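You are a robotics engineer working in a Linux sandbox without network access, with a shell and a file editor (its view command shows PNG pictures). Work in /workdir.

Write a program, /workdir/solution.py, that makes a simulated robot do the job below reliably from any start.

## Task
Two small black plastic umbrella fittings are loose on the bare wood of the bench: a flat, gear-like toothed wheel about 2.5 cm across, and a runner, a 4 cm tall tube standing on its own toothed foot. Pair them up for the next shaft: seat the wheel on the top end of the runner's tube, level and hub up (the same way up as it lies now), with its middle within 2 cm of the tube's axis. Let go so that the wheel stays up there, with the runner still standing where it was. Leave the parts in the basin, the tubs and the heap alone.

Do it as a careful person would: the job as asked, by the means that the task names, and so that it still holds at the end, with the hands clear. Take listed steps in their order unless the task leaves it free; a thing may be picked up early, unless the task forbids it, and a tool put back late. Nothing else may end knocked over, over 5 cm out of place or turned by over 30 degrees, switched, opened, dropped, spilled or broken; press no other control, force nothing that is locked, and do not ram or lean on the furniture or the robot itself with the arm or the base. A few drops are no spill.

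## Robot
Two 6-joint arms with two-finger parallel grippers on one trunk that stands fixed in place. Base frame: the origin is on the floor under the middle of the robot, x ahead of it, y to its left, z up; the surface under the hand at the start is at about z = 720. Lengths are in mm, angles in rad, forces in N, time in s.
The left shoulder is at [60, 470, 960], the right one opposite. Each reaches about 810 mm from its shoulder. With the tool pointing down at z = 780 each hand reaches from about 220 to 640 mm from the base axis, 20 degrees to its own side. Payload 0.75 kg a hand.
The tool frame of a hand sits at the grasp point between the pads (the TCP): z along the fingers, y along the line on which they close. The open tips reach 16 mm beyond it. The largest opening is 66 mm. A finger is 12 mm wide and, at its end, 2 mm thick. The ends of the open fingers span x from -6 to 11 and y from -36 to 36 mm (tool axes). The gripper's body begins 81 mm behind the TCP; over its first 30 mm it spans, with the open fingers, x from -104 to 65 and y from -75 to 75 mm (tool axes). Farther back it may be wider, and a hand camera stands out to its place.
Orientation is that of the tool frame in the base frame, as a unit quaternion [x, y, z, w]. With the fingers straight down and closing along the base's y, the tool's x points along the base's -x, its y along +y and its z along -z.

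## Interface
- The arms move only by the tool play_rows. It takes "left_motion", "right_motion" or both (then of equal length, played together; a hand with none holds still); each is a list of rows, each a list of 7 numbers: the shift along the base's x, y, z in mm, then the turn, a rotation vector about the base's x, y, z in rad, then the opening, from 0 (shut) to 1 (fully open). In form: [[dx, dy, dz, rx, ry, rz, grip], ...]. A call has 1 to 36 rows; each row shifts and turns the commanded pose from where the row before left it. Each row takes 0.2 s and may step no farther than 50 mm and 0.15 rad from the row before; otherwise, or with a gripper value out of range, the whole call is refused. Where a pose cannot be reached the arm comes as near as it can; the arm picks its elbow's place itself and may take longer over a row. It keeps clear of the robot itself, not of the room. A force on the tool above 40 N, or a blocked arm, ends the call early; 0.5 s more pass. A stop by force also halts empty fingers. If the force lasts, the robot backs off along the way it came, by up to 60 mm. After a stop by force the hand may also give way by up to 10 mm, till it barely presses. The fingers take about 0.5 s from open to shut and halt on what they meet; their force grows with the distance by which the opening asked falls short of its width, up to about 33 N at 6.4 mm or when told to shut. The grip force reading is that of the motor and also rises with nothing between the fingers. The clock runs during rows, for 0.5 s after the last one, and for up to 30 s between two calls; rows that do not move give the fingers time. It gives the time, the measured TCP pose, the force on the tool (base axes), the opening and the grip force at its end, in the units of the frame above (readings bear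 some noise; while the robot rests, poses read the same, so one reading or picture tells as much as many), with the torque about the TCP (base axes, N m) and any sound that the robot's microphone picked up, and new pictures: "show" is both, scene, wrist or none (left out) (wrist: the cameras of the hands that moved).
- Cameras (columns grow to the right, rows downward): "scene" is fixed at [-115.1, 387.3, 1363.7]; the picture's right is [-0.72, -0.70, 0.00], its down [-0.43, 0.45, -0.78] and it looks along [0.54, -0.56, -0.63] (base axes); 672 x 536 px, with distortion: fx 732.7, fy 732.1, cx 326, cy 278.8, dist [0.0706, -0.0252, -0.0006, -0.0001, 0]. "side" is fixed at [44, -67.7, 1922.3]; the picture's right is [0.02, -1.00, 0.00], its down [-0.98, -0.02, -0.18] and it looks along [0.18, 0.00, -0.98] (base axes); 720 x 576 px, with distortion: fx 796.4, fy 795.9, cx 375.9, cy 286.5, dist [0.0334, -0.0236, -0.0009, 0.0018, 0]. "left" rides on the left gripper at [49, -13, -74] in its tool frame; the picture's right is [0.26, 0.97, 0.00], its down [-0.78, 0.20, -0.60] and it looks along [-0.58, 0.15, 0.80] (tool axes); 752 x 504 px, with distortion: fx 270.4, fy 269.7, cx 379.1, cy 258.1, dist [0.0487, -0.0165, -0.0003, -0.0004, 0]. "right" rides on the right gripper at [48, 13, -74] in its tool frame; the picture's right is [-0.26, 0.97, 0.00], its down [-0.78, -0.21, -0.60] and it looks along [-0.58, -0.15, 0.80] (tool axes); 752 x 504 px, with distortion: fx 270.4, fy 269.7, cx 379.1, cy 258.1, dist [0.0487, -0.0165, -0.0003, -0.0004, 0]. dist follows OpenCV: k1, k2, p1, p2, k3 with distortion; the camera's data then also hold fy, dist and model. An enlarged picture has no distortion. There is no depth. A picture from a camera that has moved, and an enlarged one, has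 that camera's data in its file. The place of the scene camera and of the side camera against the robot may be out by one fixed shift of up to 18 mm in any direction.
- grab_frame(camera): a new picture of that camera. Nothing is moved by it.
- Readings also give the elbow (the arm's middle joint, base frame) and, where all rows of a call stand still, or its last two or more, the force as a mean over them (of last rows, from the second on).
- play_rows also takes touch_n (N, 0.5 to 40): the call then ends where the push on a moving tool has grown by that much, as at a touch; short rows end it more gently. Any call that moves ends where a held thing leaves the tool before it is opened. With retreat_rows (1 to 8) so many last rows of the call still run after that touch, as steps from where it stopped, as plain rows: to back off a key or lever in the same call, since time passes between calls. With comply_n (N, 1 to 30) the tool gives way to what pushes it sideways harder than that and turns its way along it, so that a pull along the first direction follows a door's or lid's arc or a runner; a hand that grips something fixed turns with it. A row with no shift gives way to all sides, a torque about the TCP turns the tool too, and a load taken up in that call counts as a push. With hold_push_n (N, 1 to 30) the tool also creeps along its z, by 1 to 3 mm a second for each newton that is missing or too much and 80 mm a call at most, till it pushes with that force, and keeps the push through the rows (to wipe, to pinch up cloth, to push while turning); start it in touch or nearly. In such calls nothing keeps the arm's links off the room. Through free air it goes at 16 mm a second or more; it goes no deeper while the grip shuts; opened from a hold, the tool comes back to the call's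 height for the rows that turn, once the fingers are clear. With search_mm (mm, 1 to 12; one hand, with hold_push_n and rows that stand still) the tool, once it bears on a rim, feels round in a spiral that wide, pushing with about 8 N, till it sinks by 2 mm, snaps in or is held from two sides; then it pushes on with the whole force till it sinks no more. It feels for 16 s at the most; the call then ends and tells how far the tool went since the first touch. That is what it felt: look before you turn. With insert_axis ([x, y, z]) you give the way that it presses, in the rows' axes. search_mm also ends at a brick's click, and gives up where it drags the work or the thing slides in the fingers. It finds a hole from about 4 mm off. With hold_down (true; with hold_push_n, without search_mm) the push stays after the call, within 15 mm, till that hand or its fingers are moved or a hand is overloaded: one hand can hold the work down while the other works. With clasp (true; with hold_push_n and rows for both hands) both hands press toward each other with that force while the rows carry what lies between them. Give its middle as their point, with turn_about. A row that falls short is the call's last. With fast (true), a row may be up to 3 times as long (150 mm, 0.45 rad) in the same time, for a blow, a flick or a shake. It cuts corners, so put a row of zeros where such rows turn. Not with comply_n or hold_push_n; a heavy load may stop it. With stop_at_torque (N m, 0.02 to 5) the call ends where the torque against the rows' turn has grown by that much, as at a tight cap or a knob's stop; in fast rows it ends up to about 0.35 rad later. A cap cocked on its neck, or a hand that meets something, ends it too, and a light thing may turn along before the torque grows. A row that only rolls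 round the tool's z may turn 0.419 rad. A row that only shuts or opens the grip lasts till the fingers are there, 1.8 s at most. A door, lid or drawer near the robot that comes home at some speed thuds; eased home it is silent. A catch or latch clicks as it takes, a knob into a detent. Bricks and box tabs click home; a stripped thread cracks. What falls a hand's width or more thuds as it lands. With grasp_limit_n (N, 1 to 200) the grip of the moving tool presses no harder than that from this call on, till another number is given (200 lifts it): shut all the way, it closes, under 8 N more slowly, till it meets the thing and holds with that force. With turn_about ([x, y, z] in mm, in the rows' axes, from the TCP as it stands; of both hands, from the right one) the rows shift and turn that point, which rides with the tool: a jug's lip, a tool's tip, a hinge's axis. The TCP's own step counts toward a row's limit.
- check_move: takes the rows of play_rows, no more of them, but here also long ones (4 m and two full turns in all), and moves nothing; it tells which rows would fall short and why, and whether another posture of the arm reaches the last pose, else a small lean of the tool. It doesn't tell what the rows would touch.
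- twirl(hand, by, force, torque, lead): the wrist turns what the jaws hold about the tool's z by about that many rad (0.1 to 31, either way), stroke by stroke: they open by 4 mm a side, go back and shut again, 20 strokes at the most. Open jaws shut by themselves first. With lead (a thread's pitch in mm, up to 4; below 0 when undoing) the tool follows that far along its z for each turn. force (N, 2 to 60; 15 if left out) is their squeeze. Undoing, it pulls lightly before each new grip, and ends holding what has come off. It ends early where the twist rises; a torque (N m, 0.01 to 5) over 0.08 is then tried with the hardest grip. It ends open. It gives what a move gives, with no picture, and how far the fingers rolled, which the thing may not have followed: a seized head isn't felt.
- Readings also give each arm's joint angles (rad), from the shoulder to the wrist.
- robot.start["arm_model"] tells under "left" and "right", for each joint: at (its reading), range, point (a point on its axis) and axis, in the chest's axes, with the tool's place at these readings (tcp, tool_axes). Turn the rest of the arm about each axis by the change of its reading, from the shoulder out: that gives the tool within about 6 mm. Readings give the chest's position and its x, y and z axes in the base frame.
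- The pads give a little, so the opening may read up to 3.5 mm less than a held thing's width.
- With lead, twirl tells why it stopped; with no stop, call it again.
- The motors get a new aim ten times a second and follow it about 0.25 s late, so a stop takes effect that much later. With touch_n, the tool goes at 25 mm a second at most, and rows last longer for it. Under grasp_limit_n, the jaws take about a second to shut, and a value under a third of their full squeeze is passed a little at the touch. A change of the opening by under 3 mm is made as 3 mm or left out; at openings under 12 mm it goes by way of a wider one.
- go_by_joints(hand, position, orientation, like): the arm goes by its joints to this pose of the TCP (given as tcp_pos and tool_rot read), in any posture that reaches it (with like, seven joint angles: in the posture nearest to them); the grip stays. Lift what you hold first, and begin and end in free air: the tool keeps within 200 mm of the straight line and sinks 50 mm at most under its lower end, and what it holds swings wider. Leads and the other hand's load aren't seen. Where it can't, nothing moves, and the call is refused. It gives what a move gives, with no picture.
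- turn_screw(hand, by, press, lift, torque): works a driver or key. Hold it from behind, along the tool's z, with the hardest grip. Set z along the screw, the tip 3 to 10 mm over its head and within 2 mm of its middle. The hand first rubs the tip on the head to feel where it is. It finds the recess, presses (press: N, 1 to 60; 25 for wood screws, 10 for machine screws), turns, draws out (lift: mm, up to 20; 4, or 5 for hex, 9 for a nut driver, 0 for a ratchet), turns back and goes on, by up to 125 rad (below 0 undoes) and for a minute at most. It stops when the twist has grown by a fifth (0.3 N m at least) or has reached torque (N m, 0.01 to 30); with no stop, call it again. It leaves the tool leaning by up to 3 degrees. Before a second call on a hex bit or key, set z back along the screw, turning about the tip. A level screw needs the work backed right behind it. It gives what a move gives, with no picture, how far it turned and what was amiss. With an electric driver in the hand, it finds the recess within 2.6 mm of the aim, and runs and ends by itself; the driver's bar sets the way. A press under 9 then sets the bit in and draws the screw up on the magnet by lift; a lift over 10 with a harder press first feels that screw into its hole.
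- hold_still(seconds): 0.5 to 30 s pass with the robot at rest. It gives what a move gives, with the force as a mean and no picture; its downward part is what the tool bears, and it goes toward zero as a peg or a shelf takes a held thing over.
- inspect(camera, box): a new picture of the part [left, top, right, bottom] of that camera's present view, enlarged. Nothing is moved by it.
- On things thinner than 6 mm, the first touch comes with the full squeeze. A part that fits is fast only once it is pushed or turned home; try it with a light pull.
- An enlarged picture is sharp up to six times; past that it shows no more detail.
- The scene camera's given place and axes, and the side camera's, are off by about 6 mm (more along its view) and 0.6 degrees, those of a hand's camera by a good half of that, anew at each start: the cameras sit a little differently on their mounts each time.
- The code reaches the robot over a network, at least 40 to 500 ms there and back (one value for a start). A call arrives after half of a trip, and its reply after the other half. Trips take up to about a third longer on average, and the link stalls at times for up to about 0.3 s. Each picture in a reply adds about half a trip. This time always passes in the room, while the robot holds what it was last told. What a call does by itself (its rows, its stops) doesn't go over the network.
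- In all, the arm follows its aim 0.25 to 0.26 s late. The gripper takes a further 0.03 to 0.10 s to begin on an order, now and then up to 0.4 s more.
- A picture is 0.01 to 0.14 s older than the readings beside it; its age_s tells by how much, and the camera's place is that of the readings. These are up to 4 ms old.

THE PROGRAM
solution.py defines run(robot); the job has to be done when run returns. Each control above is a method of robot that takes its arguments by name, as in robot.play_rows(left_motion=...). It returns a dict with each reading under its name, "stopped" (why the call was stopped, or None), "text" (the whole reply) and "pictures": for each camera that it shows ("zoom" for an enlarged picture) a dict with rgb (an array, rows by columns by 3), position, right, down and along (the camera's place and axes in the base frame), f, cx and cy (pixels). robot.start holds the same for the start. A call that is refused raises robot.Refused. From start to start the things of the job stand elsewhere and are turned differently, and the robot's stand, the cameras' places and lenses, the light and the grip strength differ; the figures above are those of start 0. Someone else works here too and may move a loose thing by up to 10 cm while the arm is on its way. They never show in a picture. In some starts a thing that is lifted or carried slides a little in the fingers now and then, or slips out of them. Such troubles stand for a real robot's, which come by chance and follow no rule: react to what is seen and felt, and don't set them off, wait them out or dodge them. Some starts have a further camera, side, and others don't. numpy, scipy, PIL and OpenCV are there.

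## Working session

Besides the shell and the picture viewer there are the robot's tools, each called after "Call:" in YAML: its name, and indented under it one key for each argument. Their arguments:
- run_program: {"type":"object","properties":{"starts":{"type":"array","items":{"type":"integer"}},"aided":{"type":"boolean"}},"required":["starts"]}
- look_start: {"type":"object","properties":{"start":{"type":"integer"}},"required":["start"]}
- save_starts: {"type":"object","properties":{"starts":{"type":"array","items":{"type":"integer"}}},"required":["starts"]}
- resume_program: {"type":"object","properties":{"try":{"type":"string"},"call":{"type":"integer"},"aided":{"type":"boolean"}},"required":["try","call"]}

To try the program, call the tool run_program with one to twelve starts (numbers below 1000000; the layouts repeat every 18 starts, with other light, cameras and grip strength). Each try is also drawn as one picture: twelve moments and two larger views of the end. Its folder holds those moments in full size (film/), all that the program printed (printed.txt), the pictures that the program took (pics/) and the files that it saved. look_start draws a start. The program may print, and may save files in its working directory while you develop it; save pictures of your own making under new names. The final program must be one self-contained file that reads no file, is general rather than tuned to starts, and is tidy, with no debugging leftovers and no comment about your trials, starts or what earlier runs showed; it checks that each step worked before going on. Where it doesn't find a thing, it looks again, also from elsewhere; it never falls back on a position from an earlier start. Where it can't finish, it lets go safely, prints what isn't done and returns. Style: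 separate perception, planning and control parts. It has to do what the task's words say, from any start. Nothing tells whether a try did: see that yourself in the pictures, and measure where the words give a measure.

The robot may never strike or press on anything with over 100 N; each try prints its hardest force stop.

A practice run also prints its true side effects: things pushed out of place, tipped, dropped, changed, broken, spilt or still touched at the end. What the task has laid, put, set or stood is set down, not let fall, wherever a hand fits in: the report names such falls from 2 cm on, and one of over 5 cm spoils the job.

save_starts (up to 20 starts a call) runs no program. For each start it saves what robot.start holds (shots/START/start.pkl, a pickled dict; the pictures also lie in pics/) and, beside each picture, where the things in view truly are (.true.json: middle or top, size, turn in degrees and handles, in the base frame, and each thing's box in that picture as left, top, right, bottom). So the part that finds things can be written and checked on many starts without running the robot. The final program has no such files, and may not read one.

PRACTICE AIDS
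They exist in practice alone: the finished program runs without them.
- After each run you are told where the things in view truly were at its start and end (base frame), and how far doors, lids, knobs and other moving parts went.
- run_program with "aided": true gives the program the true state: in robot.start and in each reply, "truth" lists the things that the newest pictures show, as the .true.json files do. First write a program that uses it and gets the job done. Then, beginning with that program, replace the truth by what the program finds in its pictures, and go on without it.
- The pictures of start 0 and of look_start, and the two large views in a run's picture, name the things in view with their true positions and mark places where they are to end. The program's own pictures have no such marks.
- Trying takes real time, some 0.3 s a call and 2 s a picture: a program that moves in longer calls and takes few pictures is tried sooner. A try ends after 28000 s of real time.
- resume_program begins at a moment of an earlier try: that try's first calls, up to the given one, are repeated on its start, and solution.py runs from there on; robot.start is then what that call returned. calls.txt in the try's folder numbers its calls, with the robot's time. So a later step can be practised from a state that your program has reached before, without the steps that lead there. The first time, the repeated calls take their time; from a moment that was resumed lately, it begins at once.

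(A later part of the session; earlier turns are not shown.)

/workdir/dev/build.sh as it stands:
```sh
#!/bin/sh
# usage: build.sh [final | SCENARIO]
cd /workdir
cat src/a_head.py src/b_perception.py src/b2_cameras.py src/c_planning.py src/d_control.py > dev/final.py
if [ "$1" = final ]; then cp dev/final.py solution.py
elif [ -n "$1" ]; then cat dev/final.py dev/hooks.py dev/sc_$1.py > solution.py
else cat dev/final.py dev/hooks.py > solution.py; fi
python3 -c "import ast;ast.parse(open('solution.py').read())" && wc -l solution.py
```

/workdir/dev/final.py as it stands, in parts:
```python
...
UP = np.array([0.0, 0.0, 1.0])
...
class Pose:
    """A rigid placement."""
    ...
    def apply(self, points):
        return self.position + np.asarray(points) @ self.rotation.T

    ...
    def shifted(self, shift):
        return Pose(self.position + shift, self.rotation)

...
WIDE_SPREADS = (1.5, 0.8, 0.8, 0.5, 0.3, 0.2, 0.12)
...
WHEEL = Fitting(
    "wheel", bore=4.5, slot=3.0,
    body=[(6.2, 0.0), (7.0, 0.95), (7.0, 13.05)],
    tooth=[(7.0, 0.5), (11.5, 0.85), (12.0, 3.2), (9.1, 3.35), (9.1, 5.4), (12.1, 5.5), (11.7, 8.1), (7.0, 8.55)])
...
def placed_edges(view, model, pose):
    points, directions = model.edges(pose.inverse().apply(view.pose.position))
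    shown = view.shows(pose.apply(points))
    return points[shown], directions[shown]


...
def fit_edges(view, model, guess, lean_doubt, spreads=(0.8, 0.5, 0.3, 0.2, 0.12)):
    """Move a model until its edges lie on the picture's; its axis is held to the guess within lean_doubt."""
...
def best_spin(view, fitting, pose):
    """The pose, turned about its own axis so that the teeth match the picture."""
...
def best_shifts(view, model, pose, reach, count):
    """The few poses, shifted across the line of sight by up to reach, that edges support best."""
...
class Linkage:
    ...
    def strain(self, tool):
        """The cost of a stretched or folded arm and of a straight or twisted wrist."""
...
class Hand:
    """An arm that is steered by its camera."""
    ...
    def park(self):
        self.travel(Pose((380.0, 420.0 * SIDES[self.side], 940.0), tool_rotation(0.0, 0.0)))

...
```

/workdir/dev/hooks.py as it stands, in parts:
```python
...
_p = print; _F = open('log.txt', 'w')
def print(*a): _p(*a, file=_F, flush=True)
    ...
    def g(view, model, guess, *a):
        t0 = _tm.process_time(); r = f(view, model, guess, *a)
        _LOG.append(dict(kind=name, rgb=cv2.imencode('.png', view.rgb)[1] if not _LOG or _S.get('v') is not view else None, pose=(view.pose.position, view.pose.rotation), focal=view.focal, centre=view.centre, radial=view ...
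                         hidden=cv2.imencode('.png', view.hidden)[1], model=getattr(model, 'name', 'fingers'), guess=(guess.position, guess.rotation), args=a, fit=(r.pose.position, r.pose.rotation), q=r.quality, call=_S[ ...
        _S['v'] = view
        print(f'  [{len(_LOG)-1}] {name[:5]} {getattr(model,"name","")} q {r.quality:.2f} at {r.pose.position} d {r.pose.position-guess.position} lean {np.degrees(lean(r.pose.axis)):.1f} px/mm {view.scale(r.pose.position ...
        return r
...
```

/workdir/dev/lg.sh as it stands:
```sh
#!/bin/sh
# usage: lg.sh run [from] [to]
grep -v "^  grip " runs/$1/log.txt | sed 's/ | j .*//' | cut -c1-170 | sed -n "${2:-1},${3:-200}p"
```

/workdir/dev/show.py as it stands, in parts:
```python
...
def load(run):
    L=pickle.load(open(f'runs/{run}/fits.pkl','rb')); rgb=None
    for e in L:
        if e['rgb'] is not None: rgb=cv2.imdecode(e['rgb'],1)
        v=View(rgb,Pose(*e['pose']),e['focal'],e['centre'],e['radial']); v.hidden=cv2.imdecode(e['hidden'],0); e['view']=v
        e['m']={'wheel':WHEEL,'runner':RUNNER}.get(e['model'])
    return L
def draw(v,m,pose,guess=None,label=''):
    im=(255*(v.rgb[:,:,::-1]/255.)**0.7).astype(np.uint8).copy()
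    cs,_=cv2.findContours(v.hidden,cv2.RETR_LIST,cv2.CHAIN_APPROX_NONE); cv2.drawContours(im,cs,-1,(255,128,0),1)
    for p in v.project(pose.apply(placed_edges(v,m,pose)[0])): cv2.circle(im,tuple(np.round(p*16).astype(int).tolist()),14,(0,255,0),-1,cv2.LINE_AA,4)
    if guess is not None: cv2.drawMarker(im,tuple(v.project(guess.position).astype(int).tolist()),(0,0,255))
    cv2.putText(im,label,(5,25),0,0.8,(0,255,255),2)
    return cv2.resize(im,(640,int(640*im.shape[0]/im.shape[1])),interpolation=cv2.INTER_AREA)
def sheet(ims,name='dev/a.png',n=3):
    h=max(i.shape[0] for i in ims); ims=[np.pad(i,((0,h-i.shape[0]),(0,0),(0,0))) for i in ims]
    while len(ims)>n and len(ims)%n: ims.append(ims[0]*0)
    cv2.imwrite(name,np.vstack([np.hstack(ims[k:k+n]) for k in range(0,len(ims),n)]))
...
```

```bash
cd /workdir; ls runs | tail -30; sh dev/lg.sh 022_start5 1 140
```

```text
017_start3
018_start1
018_start12
018_start5
018_start7
019_start1
020_start48
020_start49
020_start50
020_start51
020_start52
020_start53
020_start54
020_start55
020_start56
021_start57
021_start58
021_start59
021_start60
021_start61
021_start62
021_start63
021_start64
021_start65
022_start10
022_start15
022_start16
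022_start2
022_start5
022_start7
   TRUTH fallen notch ([434.0, 4.0, 726.0], 0)
   TRUTH upright runner ([392.0, -170.0, 742.0], 0)
 sweep left to [380. 420. 940.] n 17 miss [-1.9  0.1 17.4] [0.2 2.1 0.2]
 sweep right to [ 380. -420.  940.] n 8 miss [-1.2  1.4 17.6] [-0.2  1.7  0.1]
  [0] find_ runner q 0.56 at [ 397.4 -167.   727.4] d [2.4 1.  7.4] lean 0.3 px/mm 6.0 0.3s
  [1] fit_e wheel q 0.40 at [ 381.5 -169.1  693.9] d [-15.8  -2.1 -33.5] lean 0.1 px/mm 5.7 0.1s
  [2] find_ runner q 0.20 at [432.4  12.9 698. ] d [ -5.6   3.6 -22. ] lean 0.3 px/mm 5.5 0.3s
  [3] find_ wheel q 0.59 at [440.1   8.8 724.9] d [ 2.1 -0.5  4.9] lean 0.2 px/mm 5.7 0.2s
  [4] fit_e wheel q 0.42 at [441.7   8.1 737.9] d [ 1.6 -0.8  3.9] lean 179.6 px/mm 5.8 0.1s
  [5] fit_e wheel q 0.42 at [441.7   8.1 737.9] d [ 1.6 -0.8  3.9] lean 179.6 px/mm 5.8 0.1s
  [6] fit_e runner q 0.32 at [453.    2.2 756.9] d [12.9 -6.6 32. ] lean 0.5 px/mm 6.0 0.1s
plan right tilt 24 cost 0.6 swivel 15 [438.2   9.9 720. ] lean 0 lt 24 [ 393.8 -167.5  720. ] clutter 0
 sweep right to [430.3  -8.5 807.8] n 20 miss [-2.1 -4.4 17.2] [-1.1  0.9 -0.2]
 calib True [-1.9  4.3 -2.5] [ 0.1  0.1 -0. ]
 grip call 11 t 16.8 [(66.0, 0.1), (36.2, 0.1)]
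  [7] fit_e wheel q 0.11 at [454.7  35.6 670.7] d [ 16.5  25.7 -49.3] lean 1.5 px/mm 7.5 0.1s
  [8] find_ wheel q 0.60 at [433.1   4.7 715.8] d [-5.1 -5.2 -4.2] lean 1.2 px/mm 10.1 0.2s
  [9] fit_e wheel q 0.40 at [433.    4.3 725.6] d [-0.3 -0.4  0.7] lean 178.9 px/mm 10.4 0.1s
  [10] fit_e runner q 0.26 at [430.7   1.1 722.5] d [-2.4 -3.6  6.7] lean 0.9 px/mm 10.5 0.1s
   TRUTH fallen notch ([402.0, 44.0, 726.0], 0)
 move [  3.1   3.6 -38. ] [ 1.   0.4 -0. ] -> miss [-1.8 -1.2 -4.2] [-0.5  0.2  0.2]
  [11] fit_e wheel q 0.02 at [433.4   1.2 719.9] d [-2.1 -3.5  3.9] lean 0.1 px/mm 10.7 0.1s
  [12] find_ wheel q 0.00 at [435.4   4.8 716. ] d [0. 0. 0.] lean 0.0 px/mm 10.3 0.1s
  [13] find_ wheel q 0.56 at [404.6  47.  715.9] d [-30.9  42.2  -0.1] lean 0.1 px/mm 3.8 0.3s
  [14] fit_e wheel q 0.38 at [404.3  45.8 726.1] d [-0.3 -1.2  1.1] lean 179.0 px/mm 3.9 0.1s
  [15] fit_e runner q 0.45 at [403.7  42.3 720.2] d [-0.9 -4.7  4.2] lean 1.2 px/mm 3.9 0.1s
 move [-24.5  54.  -28.2] [ 0.4 -0.1 -0.2] -> miss [3.2 1.2 1.7] [ 0.3 -0.6 -0. ]
  [16] fit_e wheel q 0.57 at [401.8  44.4 716.4] d [-2.9 -2.7  0.4] lean 0.1 px/mm 10.6 0.1s
 move [-6.1 -4.  -6.7] [-0.3  0.5  0. ] -> miss [1.3 3.2 4.7] [ 0.7 -0.1  0.2]
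  [17] fit_e wheel q 0.55 at [401.3  44.  715.9] d [-0.4 -0.4 -0.5] lean 0.1 px/mm 10.3 0.1s
 move [ -1.6  -3.5 -11.7] [-0.7  0.2 -0.2] -> miss [-0.3 -0.2  0.8] [ 0.   0.1 -0.2]
  [18] fit_e wheel q 0.55 at [401.9  43.7 716.6] d [ 0.5 -0.3  0.7] lean 0.2 px/mm 10.5 0.1s
 move [ 0.7 -0.  -8.4] [-0.1 -0.1  0.2] -> miss [-0.1 -0.6  0.6] [-0.1  0.1  0.1]
  [19] fit_e wheel q 0.53 at [402.1  43.7 716.6] d [ 0.2 -0.  -0. ] lean 0.0 px/mm 10.6 0.1s
 grip call 24 t 28.6 [(66.0, 0.1), (23.0, 19.2)]
   TRUTH fallen notch ([401.0, 44.0, 727.0], 1)
  [20] track wheel q 0.54 at [401.2  44.7 717.1] d [-0.5 -0.9  0.2] lean 0.5 px/mm 10.8 0.1s
   TRUTH fallen notch ([401.0, 44.0, 792.0], 1)
 move [ 0.   0.  70.3] [-0. -0.  0.] -> miss [ 0.6 -0.2 -4.6] [-1.   0.6  0.2]
   TRUTH fallen notch ([396.0, 3.0, 795.0], 32)
 sweep right to [396.7   3.4 800.6] n 13 miss [-3.9 -3.1  3.9] [-1.9  1.3 -0.2]
DROP at [392.8   0.3 804.5] lean 33
 grip call 28 t 35.8 [(66.0, 0.0), (40.1, 0.1)]
   TRUTH fallen notch ([389.0, -12.0, 726.0], 180)
 grip call 29 t 37.8 [(66.0, 0.1), (0.0, 14.9)]
 grip call 30 t 38.7 [(66.0, 0.0), (36.0, 0.1)]
  [21] find_ runner q 0.08 at [279.9 225.2 741. ] d [-14.6 -93.8  21. ] lean 3.1 px/mm 6.4 0.3s
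  [22] find_ wheel q 0.28 at [283.8 408.9 698.5] d [-10.7  89.9 -21.5] lean 10.5 px/mm 3.7 0.2s
  [23] _ff wheel q 0.00 at [294.5 319.  720. ] d [0. 0. 0.] lean 0.0 px/mm 4.6 1.8s
  [24] fit_e wheel q 0.17 at [284.1 394.7 710.3] d [  0.  -15.9   2.9] lean 167.8 px/mm 3.9 0.1s
  [25] find_ runner q 0.20 at [298.5 104.  711. ] d [ 34.  -43.9  -9. ] lean 5.2 px/mm 5.0 0.2s
  [26] find_ wheel q 0.32 at [256.8 161.4 709.8] d [ -7.7  13.5 -10.2] lean 0.2 px/mm 4.1 0.2s
  [27] _ff wheel q 0.00 at [264.5 147.8 720. ] d [0. 0. 0.] lean 0.0 px/mm 4.4 2.0s
  [28] fit_e wheel q 0.30 at [263.8 139.5 727.6] d [  6.9 -21.9   8.7] lean 177.3 px/mm 4.6 0.0s
  [29] find_ runner q 0.22 at [423.7 748.  683.1] d [  2.6 210.5 -36.9] lean 2.9 px/mm 2.2 0.3s
  [30] find_ wheel q 0.34 at [475.6 860.8 665.5] d [ 54.5 323.3 -54.5] lean 7.6 px/mm 1.9 0.2s
  [31] _ff wheel q 0.00 at [421.1 537.5 720. ] d [0. 0. 0.] lean 0.0 px/mm 2.9 1.1s
  [32] fit_e wheel q 0.35 at [483.4 928.8 664.4] d [  7.7  66.9 -10.1] lean 172.5 px/mm 1.7 0.1s
  [33] fit_e wheel q 0.35 at [483.4 928.8 664.4] d [  7.7  66.9 -10.1] lean 172.5 px/mm 1.7 0.1s
  [34] fit_e runner q 0.29 at [486.  946.7 652.8] d [ 10.4  86.  -12.7] lean 5.9 px/mm 1.7 0.1s
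plan left tilt 42 cost 0.4 swivel 45 [476.1 871.6 781.6] lean 0 lt 42 [ 393.8 -167.5  720. ] clutter 36
 sweep right to [ 380. -420.  940.] n 21 miss [   8.   334.3 -101.1] [ 27.3 -37.4  54. ]
 sweep left to [475.5 836.4 868.7] n 20 miss [-4.3 -4.  18.8] [-0.8  0.6  0.1]
 calib True [-0.1 -1.3  3.3] [-0.1  0.1 -0.4]
 grip call 38 t 54.5 [(36.0, 0.0), (36.0, 0.1)]
  [35] fit_e wheel q 0.16 at [474.7 905.5 750. ] d [ -1.4  33.9 -31.6] lean 0.2 px/mm 7.7 0.1s
  [36] find_ wheel q 0.23 at [484.3 844.6 818.9] d [  8.2 -27.   37.3] lean 1.2 px/mm 13.0 0.2s
  [37] find_ wheel q 0.21 at [487.9 847.1 768.2] d [ 11.8 -24.4 -13.4] lean 3.2 px/mm 4.9 0.2s
Trying again: the wheel isn't where it was.
  [38] find_ runner q 0.15 at [402.9 -10.  735.8] d [11.  -3.  15.8] lean 0.1 px/mm 5.7 0.3s
  [39] find_ wheel q 0.33 at [364.8   4.1 661.8] d [-27.2  11.1 -58.2] lean 0.2 px/mm 5.1 0.2s
  [40] _ff wheel q 0.57 at [394.1  -7.4 737.1] d [ 2.2 -0.4 17.1] lean 179.4 px/mm 5.7 2.1s
  [41] fit_e wheel q 0.45 at [391.6  -6.5 722.9] d [-2.5  1.  -5.1] lean 0.5 px/mm 5.6 0.0s
  [42] fit_e wheel q 0.45 at [391.6  -6.5 722.9] d [-2.5  1.  -5.1] lean 0.5 px/mm 5.6 0.0s
  [43] fit_e runner q 0.41 at [403.3 -11.  756.7] d [ 9.2 -3.5 19.6] lean 179.5 px/mm 5.8 0.1s
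plan right tilt 50 cost 2.2 swivel 45 [392.2  -6.7 733.1] lean 180 lt -130 [ 393.8 -167.5  720. ] clutter 0
 sweep left to [380. 420. 940.] n 20 miss [-4.1  0.8 19.6] [0.2 0.8 0.5]
 sweep right to [398.9 -47.1 808.2] n 11 miss [ -2.6 211.6 -40.3] [ 29.9 -20.8  -4.3]
 grip call 46 t 66.9 [(36.0, 0.0), (36.0, 0.0)]
  [44] fit_e wheel q 0.00 at [392.2  -6.7 733.1] d [0. 0. 0.] lean 180.0 px/mm 13.8 0.0s
  [45] find_ wheel q 0.00 at [392.2  -6.7 733.1] d [0. 0. 0.] lean 180.0 px/mm 13.8 0.1s
  [46] find_ wheel q 0.00 at [392.2  -6.7 733.1] d [0. 0. 0.] lean 180.0 px/mm 13.8 0.1s
Trying again: the wheel isn't where it was.
 move [ 0.   0.  28.3] [ 0. -0. -0.] -> miss [  0.    0.2 -28.1] [ 0.  -0.1  0.1]
  [47] find_ runner q 0.00 at [865.  458.7 720. ] d [0. 0. 0.] lean 0.0 px/mm 4.5 0.1s
  [48] find_ wheel q 0.21 at [746.3 345.1 735.4] d [-118.7 -113.6   15.4] lean 5.8 px/mm 6.3 0.2s
  [49] _ff wheel q 0.00 at [865.  458.7 720. ] d [0. 0. 0.] lean 0.0 px/mm 4.5 0.5s
  [50] fit_e wheel q 0.26 at [752.  343.5 743.1] d [ 5.6 -0.8 -1.3] lean 171.2 px/mm 6.2 0.1s
  [51] find_ runner q 0.32 at [680.1 289.7 715.1] d [ 14.9 -15.6  -4.9] lean 0.6 px/mm 5.0 0.3s
  [52] find_ wheel q 0.29 at [715.6 321.7 734.6] d [50.4 16.4 14.6] lean 8.6 px/mm 4.2 0.2s
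  [53] _ff wheel q 0.00 at [665.2 305.3 720. ] d [0. 0. 0.] lean 0.0 px/mm 4.6 0.5s
  [54] fit_e wheel q 0.29 at [708.7 311.7 742.8] d [-7.2 -8.7 -0.7] lean 169.3 px/mm 4.3 0.0s
  [55] find_ runner q 0.11 at [447.1 -30.2 827.5] d [ 55.1 -23.2 107.5] lean 0.1 px/mm 6.6 0.3s
  [56] find_ wheel q 0.42 at [392.   -6.6 723.8] d [0.  0.4 3.8] lean 0.1 px/mm 5.6 0.2s
  [57] _ff wheel q 0.53 at [394.3  -7.5 737.5] d [ 2.3 -0.5 17.5] lean 179.3 px/mm 5.7 2.4s
  [58] fit_e wheel q 0.42 at [391.9  -6.6 723.6] d [-2.3  0.9 -4.8] lean 0.7 px/mm 5.6 0.1s
  [59] fit_e wheel q 0.42 at [391.9  -6.6 723.6] d [-2.3  0.9 -4.8] lean 0.7 px/mm 5.6 0.1s
  [60] fit_e runner q 0.38 at [404.1 -11.2 758.3] d [ 9.7 -3.8 20.8] lean 179.3 px/mm 5.8 0.1s
plan right tilt 50 cost 2.2 swivel 45 [392.2  -6.7 733.1] lean 180 lt -130 [ 393.8 -167.5  720. ] clutter 0
 move [ 0.   0.  28.1] [ 0. -0.  0.] -> miss [  0.3   0.6 -27.5] [ 0.2 -0.2  0. ]
 sweep right to [398.9 -47.1 808.2] n 13 miss [-11.3  -6.6 -52.8] [-1.3  2.3  0.3]
 grip call 57 t 78.9 [(36.0, 0.1), (36.0, 0.0)]
  [61] fit_e wheel q 0.09 at [391.3   7.6 722. ] d [ -0.9  14.3 -11. ] lean 179.8 px/mm 10.4 0.1s
  [62] find_ wheel q 0.52 at [389.4 -48.  732.2] d [ -2.8 -41.3  -0.9] lean 173.0 px/mm 16.3 0.2s
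  [63] fit_e wheel q 0.32 at [389.3 -45.6 722.7] d [ 0.1  1.4 -0.5] lean 6.8 px/mm 15.8 0.0s
  [64] fit_e runner q 0.47 at [389.3 -50.6 733.2] d [-0.1 -2.6  1.1] lean 173.0 px/mm 16.8 0.1s
Trying again: the wheel has moved away under the hand.
   TRUTH fallen notch ([386.0, -54.0, 726.0], 180)
 move [ 0.   0.  48.7] [ 0. -0. -0.] -> miss [ -5.3  -6.9 -42.5] [-0.8 -0.  -0.3]
  [65] find_ runner q 0.00 at [385.2 -53.8 720. ] d [0. 0. 0.] lean 0.0 px/mm 4.5 0.1s
  [66] find_ wheel q 0.31 at [386.2 -41.4 711.7] d [ 1.1 12.4 -8.3] lean 1.6 px/mm 4.0 0.2s
  [67] _ff wheel q 0.51 at [385.1 -51.6 731. ] d [-0.1  2.2 11. ] lean 179.6 px/mm 4.5 2.1s
  [68] fit_e wheel q 0.39 at [385.  -51.3 721.7] d [-0.   0.2 -0.2] lean 0.7 px/mm 4.4 0.0s
  [69] fit_e wheel q 0.39 at [385.  -51.3 721.7] d [-0.   0.2 -0.2] lean 0.7 px/mm 4.4 0.0s
  [70] fit_e runner q 0.34 at [384.9 -53.7 732.3] d [-0.1 -2.1  1.4] lean 179.6 px/mm 4.6 0.1s
plan left tilt 50 cost 3.9 swivel -30 [385.1 -51.8 730.9] lean 180 lt -130 [ 393.8 -167.5  720. ] clutter 0
   TRUTH fallen notch ([384.0, -54.0, 726.0], 180)
 move [ 0.   0.  42.6] [ 0.  0. -0.] -> miss [ -2.6  -4.  -31.8] [-0.3 -0.5 -0.1]
 sweep right to [ 380. -420.  940.] n 22 miss [-11.6  -0.2 -42.2] [0.6 2.  0.2]
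 sweep left to [383.7 -10.9 806.1] n 21 miss [-4.7  4.9 18.5] [0.8 0.7 0.3]
 grip call 65 t 98.6 [(36.0, 0.1), (36.0, 0.1)]
  [71] fit_e wheel q 0.17 at [385.2 -60.7 726.9] d [ 0.1 -8.9 -4.1] lean 179.1 px/mm 9.6 0.1s
  [72] find_ wheel q 0.54 at [384.1 -55.7 733.6] d [-0.9 -3.9  2.7] lean 178.6 px/mm 9.9 0.2s
  [73] fit_e wheel q 0.38 at [384.1 -56.6 723.9] d [ 0.1 -0.8 -0.6] lean 1.8 px/mm 9.8 0.0s
  [74] fit_e runner q 0.38 at [383.6 -52.8 735.8] d [-0.5  2.9  2.2] lean 178.4 px/mm 10.2 0.1s
  [75] find_ runner q 0.43 at [ 397.8 -171.2  721.4] d [0.2 1.5 1.4] lean 1.2 px/mm 5.0 0.3s
  [76] fit_e wheel q 0.21 at [ 400.3 -188.2  712.3] d [  2.5 -17.   -9.1] lean 0.6 px/mm 4.7 0.1s
 move [  6.4 -21.5 -33.1] [ 0.1  1.  -0.3] -> miss [-1.8 -0.5 -0.7] [-0.1 -0.3 -0.1]
  [77] fit_e wheel q 0.51 at [385.8 -56.8 734.5] d [-0.5 -1.3  1. ] lean 178.8 px/mm 10.7 0.1s
  [78] find_ runner q 0.41 at [ 396.8 -170.5  722. ] d [-0.7  4.9  2. ] lean 1.3 px/mm 5.1 0.2s
  [79] fit_e wheel q 0.20 at [ 399.3 -187.7  715.1] d [  2.5 -17.3  -6.9] lean 1.5 px/mm 4.8 0.1s
 move [  1.8 -21.  -30.1] [0.2 0.3 0.1] -> miss [ 1.2  0.6 -0.4] [ 0.  -0.  -0.1]
  [80] fit_e wheel q 0.45 at [385.  -56.1 734.4] d [-0.6 -0.5  0.5] lean 178.6 px/mm 11.4 0.1s
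 move [ -1.9  -0.5 -14.7] [-1.4 -0.2  0.1] -> miss [ 0.8  0.4 -0.7] [0.3 0.4 0.3]
  [81] fit_e wheel q 0.42 at [385.1 -55.1 734.5] d [0.3 0.4 0.2] lean 179.9 px/mm 12.2 0.1s
  [82] find_ wheel q 0.42 at [385.1 -55.1 734.5] d [0.3 0.4 0.2] lean 179.9 px/mm 12.2 0.2s
  [83] fit_e wheel q 0.30 at [385.1 -55.2 725.2] d [ 0.  -0.2 -0.2] lean 1.9 px/mm 12.1 0.1s
  [84] fit_e runner q 0.31 at [385.4 -56.3 734.3] d [ 0.2 -1.2 -0.2] lean 179.4 px/mm 12.0 0.1s
 move [-0.6  0.1 -5.1] [-0.3 -0.3 -0.3] -> miss [-1.4 -0.1  0.5] [-0.2  0.4 -0.3]
  [85] fit_e wheel q 0.42 at [384.8 -55.1 734.5] d [-0.4 -0.  -0. ] lean 179.8 px/mm 12.3 0.1s
```

```bash
cd /workdir; head -c 5000 runs/022_start5/calls.txt; ls runs/022_start5
```

```text
1 0.9 s go_by_joints
2 5.0 s play_rows
3 5.9 s go_by_joints
4 8.2 s play_rows
5 8.3 s grab_frame
6 8.5 s inspect
7 8.9 s grab_frame
8 9.2 s inspect
9 15.0 s play_rows
10 15.0 s inspect
11 16.8 s play_rows
12 16.8 s inspect
13 19.2 s play_rows
14 19.3 s inspect
15 19.5 s inspect
16 22.7 s play_rows
17 22.7 s inspect
18 24.2 s play_rows
19 24.3 s inspect
20 25.8 s play_rows
21 25.8 s inspect
22 27.3 s play_rows
23 27.3 s inspect
24 28.6 s play_rows
25 28.6 s inspect
26 31.5 s play_rows
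27 34.9 s play_rows
28 35.8 s play_rows
29 37.8 s play_rows
30 38.7 s play_rows
31 38.8 s grab_frame
32 39.3 s inspect
33 41.7 s inspect
34 44.2 s inspect
35 48.0 s play_rows
36 52.7 s play_rows
37 52.8 s inspect
38 54.5 s play_rows
39 54.6 s inspect
40 54.9 s inspect
41 55.2 s grab_frame
42 55.3 s grab_frame
43 55.5 s inspect
44 63.3 s play_rows
45 66.2 s play_rows
46 66.9 s play_rows
47 66.9 s inspect
48 67.1 s inspect
49 68.0 s play_rows
50 68.0 s grab_frame
51 68.5 s inspect
52 69.5 s inspect
53 70.6 s grab_frame
54 70.8 s inspect
55 74.8 s play_rows
56 78.2 s play_rows
57 78.9 s play_rows
58 79.0 s inspect
59 82.0 s play_rows
60 82.0 s grab_frame
61 82.6 s inspect
62 87.8 s play_rows
63 92.9 s play_rows
64 97.9 s play_rows
65 98.6 s play_rows
66 98.7 s inspect
67 99.2 s grab_frame
68 99.7 s inspect
69 102.2 s play_rows
70 102.3 s inspect
71 102.5 s grab_frame
72 103.0 s inspect
73 105.3 s play_rows
74 105.3 s inspect
75 106.9 s play_rows
76 107.0 s inspect
77 108.8 s play_rows
78 108.8 s inspect
79 110.5 s play_rows
80 110.5 s inspect
81 111.5 s grab_frame
82 111.5 s grab_frame
83 115.1 s play_rows
84 121.6 s play_rows
85 124.4 s play_rows
86 125.8 s play_rows
87 126.8 s play_rows
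88 127.8 s play_rows
89 128.7 s play_rows
90 129.7 s play_rows
91 130.6 s play_rows
92 131.8 s play_rows
93 134.4 s play_rows
94 134.4 s grab_frame
95 135.0 s inspect
96 143.9 s play_rows
97 144.6 s play_rows
98 144.7 s inspect
99 146.8 s play_rows
100 146.8 s inspect
101 149.0 s play_rows
102 149.0 s inspect
103 150.5 s play_rows
104 150.6 s inspect
105 152.1 s play_rows
106 152.1 s inspect
107 153.4 s play_rows
108 153.4 s inspect
109 153.6 s grab_frame
110 153.7 s grab_frame
111 157.0 s play_rows
112 164.0 s play_rows
113 166.5 s play_rows
114 167.9 s play_rows
115 168.8 s play_rows
116 169.8 s play_rows
117 170.7 s play_rows
118 171.7 s play_rows
119 173.3 s play_rows
120 176.0 s play_rows
121 176.1 s grab_frame
122 176.8 s inspect
123 182.2 s play_rows
124 187.3 s play_rows
125 188.1 s play_rows
126 188.1 s inspect
127 189.5 s play_rows
128 192.2 s play_rows
129 192.3 s grab_frame
130 192.9 s inspect
131 195.2 s play_rows
132 196.1 s go_by_joints
133 197.4 s play_rows
134 198.2 s play_rows
135 198.2 s inspect
136 200.3 s play_rows
137 200.3 s inspect
138 202.4 s play_rows
139 202.4 s inspect
140 204.2 s play_rows
141 204.2 s inspect
142 205.7 s play_rows
143 205.7 s inspect
144 207.0 s play_rows
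145 207.0 s inspect
146 210.1 s play_rows
147 213.1 s play_rows
148 213.1 s inspect
149 213.2 s inspect
150 215.1 s play_rows
151 215.2 s inspect
152 215.3 s inspect
153 216.8 s play_rows
154 216.8 s inspect
155 217.0 s inspect
156 218.4 s play_rows
157 218.5 s inspect
158 218.6 s inspect
159 219.5 s play_rows
160 221.5 s play_rows
161 221.5 s inspect
162 226.5 s play_rows
163 226.5 s inspect
calls.txt
film
film.png
fits.pkl
log.txt
moves.pkl
pics
printed.txt
solution.py
```

```bash
cd /workdir; ls shots | head -30; cat > dev/sc_res.py <<'EOF'

import pickle
def run(robot):
    s0 = pickle.load(open('/workdir/shots/5/start.pkl', 'rb'))
    _p({k: v for k, v in robot.start.items() if k not in ('pictures', 'truth', 'arm_model')})
    _p('arm_model' in robot.start)
    st = dict(s0)
    r = robot.hold_still(seconds=0.5)
    for k in r:
        if k.startswith('right') or k.startswith('left'): st[k] = r[k]
    class R:
        start = st; Refused = robot.Refused
        def __getattr__(self, n):
            def call(**k):
                r = getattr(robot, n)(**k); _p(n, r['stopped'], r['text'][:1500]); return r
            return call
    h = Hand(R(), 'right'); h.arm.command_known = True; h.arm.command = h.arm.reading.shifted(UP * 22)
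    _p(h.arm.joints, h.linkage.strain(h.tool))
    h.park()
    _p(h.arm.joints)
EOF
dev/build.sh res
```

```text
0
1
10
11
12
13
14
15
16
17
2
3
4
5
6
7
8
9
1494 solution.py
```

Call:
resume_program:
  try: "022_start5"
  call: 30
  aided: true

```text
start 5: the program ran to its end; ended at 42 s after 2 calls; force stops 0; side effects: fallen notch0 tipped; fallen notch0 was dropped, not set down; picture: runs/023_start5/film.png
truly, at the start (base frame, mm): fallen notch middle [434.0, 4.0, 726.0], turned -102.0 degrees; upright runner in the heap middle [392.0, -170.0, 742.0], turned 122.0 degrees; umbrella rib middle [575.0, 84.0, 721.0], turned -90.0 degrees; umbrella rib middle [593.0, 80.0, 721.0], turned -90.0 degrees; umbrella rib middle [609.0, 76.0, 721.0], turned -90.0 degrees; stretcher middle [578.0, -61.0, 721.0], turned to 0.0 degrees (shut 0.0, open 165.0); umbrella rib middle [627.0, 84.0, 721.0], turned -90.0 degrees; stretcher middle [596.0, -65.0, 721.0], turned to 0.0 degrees (shut 0.0, open 165.0); umbrella rib middle [643.0, 80.0, 721.0], turned -90.0 degrees; stretcher middle [612.0, -69.0, 721.0], turned to 0.0 degrees (shut 0.0, open 165.0); umbrella rib middle [661.0, 76.0, 721.0], turned -90.0 degrees; stretcher middle [630.0, -61.0, 721.0], turned to 0.0 degrees (shut 0.0, open 165.0); umbrella rib middle [677.0, 84.0, 721.0], turned -90.0 degrees; stretcher middle [646.0, -65.0, 721.0], turned to 0.0 degrees (shut 0.0, open 165.0); handle of the blue end nippers middle [604.0, -493.0, 725.0], turned to 15.0 degrees (shut 0.0, open 15.0); umbrella rib middle [695.0, 80.0, 721.0], turned -90.0 degrees
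truly, at the end (base frame, mm): fallen notch middle [389.0, -12.0, 726.0], turned 58.0 degrees; upright runner in the heap middle [392.0, -170.0, 742.0], turned 122.0 degrees; stretcher middle [578.0, -61.0, 721.0], turned to 0.0 degrees (shut 0.0, open 165.0); spare end of the tie wire of the set middle [356.0, 402.0, 721.0], turned -175.0 degrees; spare end of the tie wire of the set middle [339.0, 400.0, 721.0], turned to -0.0 degrees (shut -130.0, open 130.0); spare end of the tie wire of the set middle [323.0, 399.0, 721.0], turned to -0.0 degrees (shut -130.0, open 130.0); stretcher middle [596.0, -65.0, 721.0], turned to 0.0 degrees (shut 0.0, open 165.0); spare end of the long tie wire middle [575.0, -229.0, 720.0], turned to 0.0 degrees (shut -130.0, open 130.0); stretcher middle [612.0, -69.0, 721.0], turned to 0.0 degrees (shut 0.0, open 165.0); spare end of the long tie wire middle [595.0, -229.0, 720.0], turned to 0.0 degrees (shut -130.0, open 130.0); stretcher middle [630.0, -61.0, 721.0], turned to 0.0 degrees (shut 0.0, open 165.0); spare end of the long tie wire middle [595.0, -246.0, 720.0], turned to -0.0 degrees (shut -130.0, open 130.0); spare end of the long tie wire middle [615.0, -229.0, 720.0], turned to 0.0 degrees (shut -130.0, open 130.0); stretcher middle [646.0, -65.0, 721.0], turned to 0.0 degrees (shut 0.0, open 165.0); spare end of the long tie wire middle [615.0, -246.0, 720.0], turned to -0.0 degrees (shut -130.0, open 130.0); umbrella rib middle [575.0, 84.0, 721.0], turned -90.0 degrees
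truly, parts that move: stretcher turns from 0 (shut) to 165 (open) degrees: 0 at the start, 0 to 0 on the way, 0 at the end; stretcher turns from 0 (shut) to 165 (open) degrees: 0 at the start, 0 to 0 on the way, 0 at the end; stretcher turns from 0 (shut) to 165 (open) degrees: 0 at the start, 0 to 0 on the way, 0 at the end; stretcher turns from 0 (shut) to 165 (open) degrees: 0 at the start, 0 to 0 on the way, 0 at the end; stretcher turns from 0 (shut) to 165 (open) degrees: 0 at the start, 0 to 0 on the way, 0 at the end; handle of the blue end nippers turns from 0 (shut) to 15 (open) degrees: 15 at the start, 15 to 15 on the way, 15 at the end; spare end of the tie wire of the set turns from -130 (shut) to 130 (open) degrees: -0 at the start, -0 to -0 on the way, -0 at the end; spare end of the tie wire of the set turns from -130 (shut) to 130 (open) degrees: -0 at the start, -0 to -0 on the way, -0 at the end
pos: [392.5, -0.2, 804.5]\nright_tool_rot: [-0.483, 0.739, 0.27, 0.384]\nright_ft_force: [4.8, 5.4, -5.3]\nright_mean force: [3.96, 5.5, -5.86]\nright_ft_torque: [-0.25, 0.02, -0.02]\nright_gripper_width: 36.0\nright_grasp_force: 0.1\nright_joint angles: [0.86, 0.682, 0.0, 1.812, 2.389, 0.405, -2.588]\nright_elbow: [213.0, -291.9, 1155.0]\nright joints allow a turn about the tool's z of: [5.585, -0.349]\nchest position: [0.0, -0.1, 960.0]\nchest axes: [[1.0, 0.0, 0.0], [0.0, 1.0, 0.0], [0.0, 0.0, 1.0]]", 'time_s': 38.7, 'left_tcp_pos': [376.7, 421.0, 958.6], 'left_tool_rot': [-0.003, 1.0, 0.001, -0.014], 'left_ft_force': [4.4, -1.1, -2.0], 'left_mean force': [4.23, -0.86, -0.9], 'left_ft_torque': [0.02, 0.04, 0.01], 'left_gripper_width': 66.0, 'left_grasp_force': 0.0, 'left_joint angles': [0.152, -0.049, 0.0, 1.974, 0.003, 1.244, 0.155], 'left_elbow': [103.9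, 463.0, 1263.1], 'right_tcp_pos': [392.5, -0.2, 804.5], 'right_tool_rot': [-0.483, 0.739, 0.27, 0.384], 'right_ft_force': [4.8, 5.4, -5.3], 'right_mean force': [3.96, 5.5, -5.86], 'right_ft_torque': [-0.25, 0.02, -0.02], 'right_gripper_width': 36.0, 'right_grasp_force': 0.1, 'right_joint angles': [0.86, 0.682, 0.0, 1.812, 2.389, 0.405, -2.588], 'right_elbow': [213.0, -291.9, 1155.0], "right joints allow a turn about the tool's z of": [5.585, -0.349], 'chest position': [0.0, -0.1, 960.0], 'chest axes': [[1.0, 0.0, 0.0], [0.0, 1.0, 0.0], [0.0, 0.0, 1.0]]}
True
[0.86, 0.681, 0.0, 1.812, 2.389, 0.405, -2.588] 2.7090823576182292
play_rows None time_s: 41.7
left_tcp_pos: [376.7, 421.0, 958.7]
left_tool_rot: [-0.003, 1.0, 0.001, -0.014]
left_ft_force: [2.8, -1.0, 0.1]
left_ft_torque: [0.03, 0.01, 0.01]
left_gripper_width: 66.0
left_grasp_force: 0.1
left_joint angles: [0.152, -0.049, 0.0, 1.974, 0.003, 1.244, 0.155]
left_elbow: [103.9, 463.0, 1263.1]
right_tcp_pos: [391.7, -106.3, 848.0]
right_tool_rot: [-0.387, 0.849, 0.158, 0.323]
right_ft_force: [8.4, 10.6, -8.3]
right_ft_torque: [0.21, 0.14, 0.17]
right_gripper_width: 36.0
right_grasp_force: 0.0
right_joint angles: [0.812, 0.353, 0.0, 2.065, 1.754, 0.049, -1.78]
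right_elbow: [170.1, -354.1, 1221.0]
right hand out of reach, approached as far as the arm can: row 6 (row 6: the arm can't take that pose from this posture; short by 7.0 mm and 0.035 rad)
right joints allow a turn about the tool's z of: [4.887, -1.745]
chest position: [0.0, -0.1, 960.0]
chest axes: [[1.0, 0.0, 0.0], [0.0, 1.0, 0.0], [0.0, 0.0, 1.0]]
[0.812, 0.353, 0.0, 2.065, 1.754, 0.049, -1.78]
```

```bash
cd /workdir; grep -n "STOPPED" runs/02*/log.txt | cut -c1-250; echo; grep -n "^lay\|^plan\|Trying\|DROP\|Not done\|withdraw" runs/022_start15/log.txt runs/022_start7/log.txt | cut -c1-220; echo; n=$(grep -n STOPPED runs/022_start15/log.txt | head -1 | cut -d: -f1); sed -n "$((n-14)),$((n+8))p" runs/022_start15/log.txt | cut -c1-200
```

```text
runs/021_start59/log.txt:97:STOPPED 86 stopped in row 17 (right hand): the held thing left the tool; the commanded pose is now the measured one
runs/022_start15/log.txt:155:STOPPED 106 stopped in row 1 (left hand): the force on the tool passed its limit at 40 N (the readings are from after the stop); the commanded pose is now the measured one
runs/022_start5/log.txt:214:STOPPED 127 stopped in row 4 (right hand): the force on the tool passed its limit at 40 N (the readings are from after the stop); the commanded pose is now the measured one

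runs/022_start15/log.txt:12:plan right tilt 6 cost 0.6 swivel 30 [286.3 -89.  720. ] lean 0 lt 6 [ 319.6 -142.1  720. ] clutter 0
runs/022_start15/log.txt:35:plan right tilt 12 cost 0.0 swivel 0 [351.8 -31.4 717.9] lean 0 lt 12 [ 338.1 -153.3  717.9] clutter 0
runs/022_start15/log.txt:56:DROP at [350.7 -54.2 833.5] lean 31
runs/022_start15/log.txt:66:plan left tilt 50 cost 4.3 swivel -30 [354.4 -52.2 728.5] lean 180 lt -130 [ 338.1 -153.3  717.9] clutter 0
runs/022_start15/log.txt:97:lay left tilt 40 cost 30.4 swivel -44 [296.8 111.6 731.5] lean 90
runs/022_start15/log.txt:120:plan left tilt 42 cost 0.4 swivel -46 [296.8 114.7 727.5] lean 90 lt -48 [ 346.8 -154.7  724.4] clutter 0
runs/022_start15/log.txt:141:lay left tilt 31 cost 3.1 swivel 73 [311.9  68.5 723. ] lean 17
runs/022_start15/log.txt:158:Trying again: the left arm was stopped: stopped in row 1 (left hand): the force on the tool passed its limit at 40 N (the readings are from after the stop); the commanded pose is now the meas
runs/022_start15/log.txt:165:plan right tilt 18 cost 0.5 swivel 15 [306.8  67.9 716.5] lean 0 lt 18 [ 346.8 -154.7  724.4] clutter 0
runs/022_start7/log.txt:12:plan right tilt 24 cost 0.7 swivel -0 [335.1  80.6 720. ] lean 0 lt 24 [ 413.3 -253.4  720. ] clutter 0
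runs/022_start7/log.txt:33:plan right tilt 30 cost 3.8 swivel -0 [421.   88.6 716.2] lean 0 lt 30 [ 413.3 -253.4  720. ] clutter 0
runs/022_start7/log.txt:53:DROP at [ 413.9 -108.5  814.5] lean 31
runs/022_start7/log.txt:63:plan right tilt 50 cost 3.9 swivel -15 [ 399.1 -128.7  729.3] lean 180 lt -130 [ 413.3 -253.4  720. ] clutter 0
runs/022_start7/log.txt:94:The hand couldn't withdraw: there is no free place for the wheel.
runs/022_start7/log.txt:95:Not done: the wheel isn't seated on the runner, as there is no free place for the wheel.

lay left tilt 31 cost 3.1 swivel 73 [311.9  68.5 723. ] lean 17
   TRUTH fallen notch ([304.0, 124.0, 801.0], 90)
 move [ 0.   0.  64.1] [ 0.  0. -0.] -> miss [ 4.  -1.5  5.4] [-0.  -0.5  0.2] | j [   0 -203   53 -201    9  251] jm [  1.4  10.5  10.9  20.4  -0.1 -24.7] b [  4 -22   4  16  -1 -17] p [ 3 26 12  1  
   TRUTH fallen notch ([329.0, 82.0, 820.0], 17)
 sweep left to [338.5  76.8 804.3] n 25 miss [-1.1  4.5 22.4] [ 1.   0.3 -0.4]
   TRUTH fallen notch ([304.0, 75.0, 754.0], 16)
 move [-18.6 -10.8 -62.4] [-1.  -0.3  0.4] -> miss [-6.   3.9 -4.6] [ 0.   1.3 -0.8] | j [  36   72   90   33 -175  -49] jm [  0.4  -5.9 -15.9 -10.2  -5.1  22. ] b [  4 -24  -2  12  -3  -9] p [ 3 25 1
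   TRUTH fallen notch ([306.0, 72.0, 740.0], 17)
 move [  3.6  -4.6 -13.4] [-0.  -1.3  0.8] -> miss [-2.1  0.8  0.4] [-0.2  0.5 -0.3] | j [  5  29 -16  -3 -37   7] jm [ 0.7  1.  -5.  -6.6 -5.2 10.2] b [  4 -24  -4   9  -5  -5] p [ 3 26 10  2  3  3]
   TRUTH fallen notch ([306.0, 71.0, 737.0], 17)
   TRUTH fallen notch ([305.0, 72.0, 733.0], 17)
   TRUTH fallen notch ([305.0, 71.0, 730.0], 17)
   TRUTH fallen notch ([306.0, 71.0, 730.0], 17)
   TRUTH fallen notch ([306.0, 70.0, 730.0], 17)
STOPPED 106 stopped in row 1 (left hand): the force on the tool passed its limit at 40 N (the readings are from after the stop); the commanded pose is now the measured one
 grip call 106 t 163.5 [(32.1, 0.1), (35.9, 0.0)]
   TRUTH fallen notch ([305.0, 70.0, 726.0], 0)
Trying again: the left arm was stopped: stopped in row 1 (left hand): the force on the tool passed its limit at 40 N (the readings are from after the stop); the commanded pose is now the measured one.
 move [ 0.   0.  65.8] [-0.  0.  0.] -> miss [-0.4  0.3 -5.9] [0.9 0.5 0.5] | j [   0 -148   45  -17   90   54] jm [ -0.8 -17.6  10.5   2.2  -4.5 -13.8] b [  0 -41  -1   2  -3 -10] p [ 3 26  8  4  4  
  [69] find_ runner q 0.39 at [306.3  66.2 723.7] d [-0.5  0.2  3.7] lean 0.4 px/mm 5.5 0.3s
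  [70] find_ wheel q 0.55 at [305.8  66.2 716.6] d [-0.9  0.2 -3.4] lean 1.4 px/mm 5.3 0.2s
  [71] fit_e wheel q 0.49 at [306.   66.4 727.1] d [0.1 0.  1.4] lean 178.3 px/mm 5.7 0.1s
  [72] fit_e wheel q 0.49 at [306.   66.4 727.1] d [0.1 0.  1.4] lean 178.3 px/mm 5.7 0.1s
```

```bash
cd /workdir; tail -30 runs/022_start7/log.txt | cut -c1-200; ls runs/022_start7/pics | tail; python3 - <<'EOF'
import cv2,numpy as np,glob
fs=sorted(glob.glob('runs/022_start7/pics/*.png'))[-4:]
print(fs)
ims=[cv2.resize(cv2.imread(f),(672,536)) for f in fs[:2]]
cv2.imwrite('dev/a.png',np.hstack(ims))
EOF
```

```text
  [30] find_ wheel q 0.00 at [ 399.1 -128.7  729.3] d [0. 0. 0.] lean 180.0 px/mm 10.0 0.1s
  [31] find_ wheel q 0.53 at [ 391.5 -104.7  737. ] d [-7.6 24.   7.7] lean 175.5 px/mm 4.1 0.3s
  [32] fit_e wheel q 0.40 at [ 391.9 -103.6  727.5] d [ 0.6  0.4 -0.5] lean 4.5 px/mm 4.1 0.0s
  [33] fit_e runner q 0.40 at [ 388.8 -106.5  739.6] d [-2.7 -1.8  2.6] lean 175.6 px/mm 4.2 0.1s
  [34] find_ runner q 0.54 at [ 411.2 -231.9  723.2] d [-3.9  2.1  3.2] lean 1.0 px/mm 4.7 0.2s
  [35] fit_e wheel q 0.37 at [ 417.5 -234.5  718.6] d [ 6.3 -2.6 -4.5] lean 0.6 px/mm 4.5 0.1s
 move [  7.5  23.7 -32.4] [5.2 2.  0.2] -> miss [-2.7  0.3  2. ] [0.2 0.5 0.2] | j [ -12  143  -66 -256   23  318] jm [-2.  11.4 -6.3  2.7 11.4 -5.7] b [ -4 -38   0   6  -5  -8] p [ 2 31 12  1  3  1]
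  [36] fit_e wheel q 0.52 at [ 391.8 -112.1  735.1] d [-2.  -0.9  0.3] lean 179.4 px/mm 10.8 0.1s
  [37] find_ runner q 0.22 at [ 524.8 -301.7  684.5] d [ 73.1 -45.5 -35.5] lean 3.0 px/mm 3.4 0.2s
  [38] find_ runner q 0.52 at [ 408.6 -232.5  722.8] d [-4.9  1.6  2.8] lean 1.5 px/mm 5.1 0.2s
  [39] fit_e wheel q 0.25 at [ 420.6 -239.4  713.1] d [11.9 -7.  -9.6] lean 1.5 px/mm 4.6 0.1s
 move [ 18.6   9.9 -31.7] [ 0.1  0.4 -0.2] -> miss [-0.2 -0.   1.5] [-0.  -0.1 -0.1] | j [-32 131 -88 -91  20  78] jm [ -1.9   4.6  -1.2 -10.1   1.1   7.6] b [ -5 -37   0   2  -4  -5] p [ 3 32 12  3  
  [40] fit_e wheel q 0.48 at [ 391.5 -112.4  735.2] d [ 0.2 -0.6  0.2] lean 178.5 px/mm 11.2 0.1s
 move [ -0.3  -0.3 -17.1] [-0.6 -1.3  0.1] -> miss [-0.6  0.3  0.2] [-0.1  0.2 -0.4] | j [  9  61 -11 -19  59  20] jm [ -4.7   1.5   2.5 -22.2   4.6  12.3] b [ -7 -36   1  -7  -2   0] p [ 2 32 12  6  
  [41] fit_e wheel q 0.42 at [ 390.4 -111.4  735.3] d [-0.4  0.6  0.2] lean 179.8 px/mm 11.9 0.1s
  [42] find_ wheel q 0.30 at [ 390.5 -111.4  735.2] d [-0.4  0.6  0.2] lean 179.5 px/mm 11.9 0.2s
  [43] fit_e wheel q 0.32 at [ 390.8 -111.2  726.1] d [ 0.4  0.2 -0.1] lean 0.9 px/mm 11.8 0.0s
  [44] fit_e runner q 0.28 at [ 391.  -111.2  735.1] d [ 0.6  0.2 -0.1] lean 179.2 px/mm 11.9 0.1s
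 move [ 0.2  0.3 -7. ] [ 0.2 -0.   0.4] -> miss [-0.3 -0.  -0.7] [-0.4  0.1 -0.3] | j [ -4  23  -6 -35  14  30] jm [ -3.9  -0.7   4.  -23.3   5.6  18.9] b [ -8 -36   2 -16   0   7] p [ 3 32 11  8  5  
  [45] fit_e wheel q 0.44 at [ 390.2 -111.5  735.2] d [-0.3 -0.1 -0.1] lean 179.8 px/mm 12.3 0.1s
  [46] find_ wheel q 0.19 at [ 388.9 -112.   733.5] d [-1.5 -0.6 -1.8] lean 178.2 px/mm 12.5 0.2s
  [47] fit_e wheel q 0.31 at [ 391.5 -110.7  724.9] d [ 1.3  0.8 -1.2] lean 5.3 px/mm 12.0 0.0s
  [48] fit_e runner q 0.31 at [ 391.4 -110.9  734.9] d [ 1.3  0.6 -0.2] lean 179.1 px/mm 12.1 0.1s
 grip call 56 t 79.5 [(66.0, 0.1), (23.0, 18.3)]
   TRUTH fallen notch ([399.0, -130.0, 727.0], 180)
  [49] track wheel q 0.42 at [ 362.  -119.5  748.6] d [-29.5  -9.8  12.2] lean 175.1 px/mm 18.4 0.8s
  grip [  9.6   6.3 -23.2] axis [46.3  3.2 33.6] w 23.0
The hand couldn't withdraw: there is no free place for the wheel.
Not done: the wheel isn't seated on the runner, as there is no free place for the wheel.
calls 61 time 79.5
069_zoom.json
069_zoom.png
070_scene.json
070_scene.png
071_side.json
071_side.png
072_scene.json
072_scene.png
073_side.json
073_side.png
['runs/022_start7/pics/070_scene.png', 'runs/022_start7/pics/071_side.png', 'runs/022_start7/pics/072_scene.png', 'runs/022_start7/pics/073_side.png']
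```

View /workdir/dev/a.png

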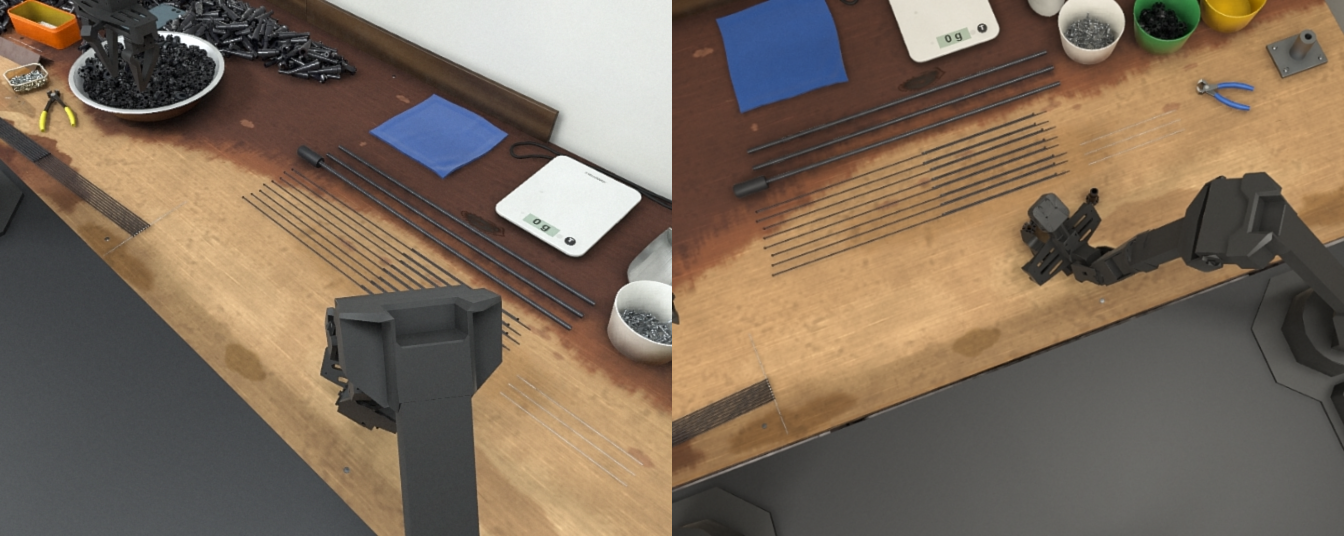

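```bash
cd /workdir; cat > dev/t_trk.py <<'EOF'
import sys; sys.argv=['x']
exec(open('dev/show.py').read().split("if __name__")[0])
L=load('022_start7'); e=L[49]; v=e['view']; g=Pose(*e['guess'])
f=fit_edges(v,WHEEL,g,0.1); print(f.quality,f.pose.position-g.position)
ims=[draw(v,WHEEL,Pose(*e['fit']),g,'taken'),draw(v,WHEEL,f.pose,g,'first')]
for p in best_shifts(v,WHEEL,g,9.0,6):
    f=fit_edges(v,WHEEL,best_spin(v,WHEEL,p),0.3,WIDE_SPREADS); print(round(f.quality,2),f.pose.position-g.position,len(placed_edges(v,WHEEL,f.pose)[0]))
sheet(ims)
import glob,pickle
D=[]
for r in sorted(glob.glob('runs/0[12][0-9]_start*')):
    if int(r[5:8])<13: continue
    try: LL=pickle.load(open(r+'/fits.pkl','rb'))
    except Exception: continue
    for i,e in enumerate(LL):
        if e['kind']=='track_fitting' and e['q']>0.33:
            sc=e['focal'][0]/((e['fit'][0]-e['pose'][0])@e['pose'][1][:,2])
            d=np.linalg.norm(Pose(*e['fit']).apply(WHEEL.middle)-Pose(*e['guess']).apply(WHEEL.middle))
            if np.linalg.norm(e['fit'][0]-e['pose'][0])<115 and d>3.5: D.append((round(d,1),r,i,round(e['q'],2)))
for x in sorted(D)[-25:]: print(x)
EOF
python3 dev/t_trk.py
```

```text
0.2588986093205086 [ 4.3  3.  -2.4]
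0.24 [ 8.1  4.1 -3.9] 441
0.24 [ 8.1  4.1 -3.9] 436
0.39 [-24.9  -7.2  11.8] 326
0.24 [32.1 15.6 -6.5] 532
0.34 [ 75.9  35.7 -14.7] 593
0.42 [-29.5  -9.8  12.2] 297
(np.float64(4.9), 'runs/019_start1', 66, 0.47)
(np.float64(5.0), 'runs/020_start49', 17, 0.52)
(np.float64(5.1), 'runs/013_start37', 19, 0.55)
(np.float64(33.9), 'runs/022_start7', 49, 0.42)
```

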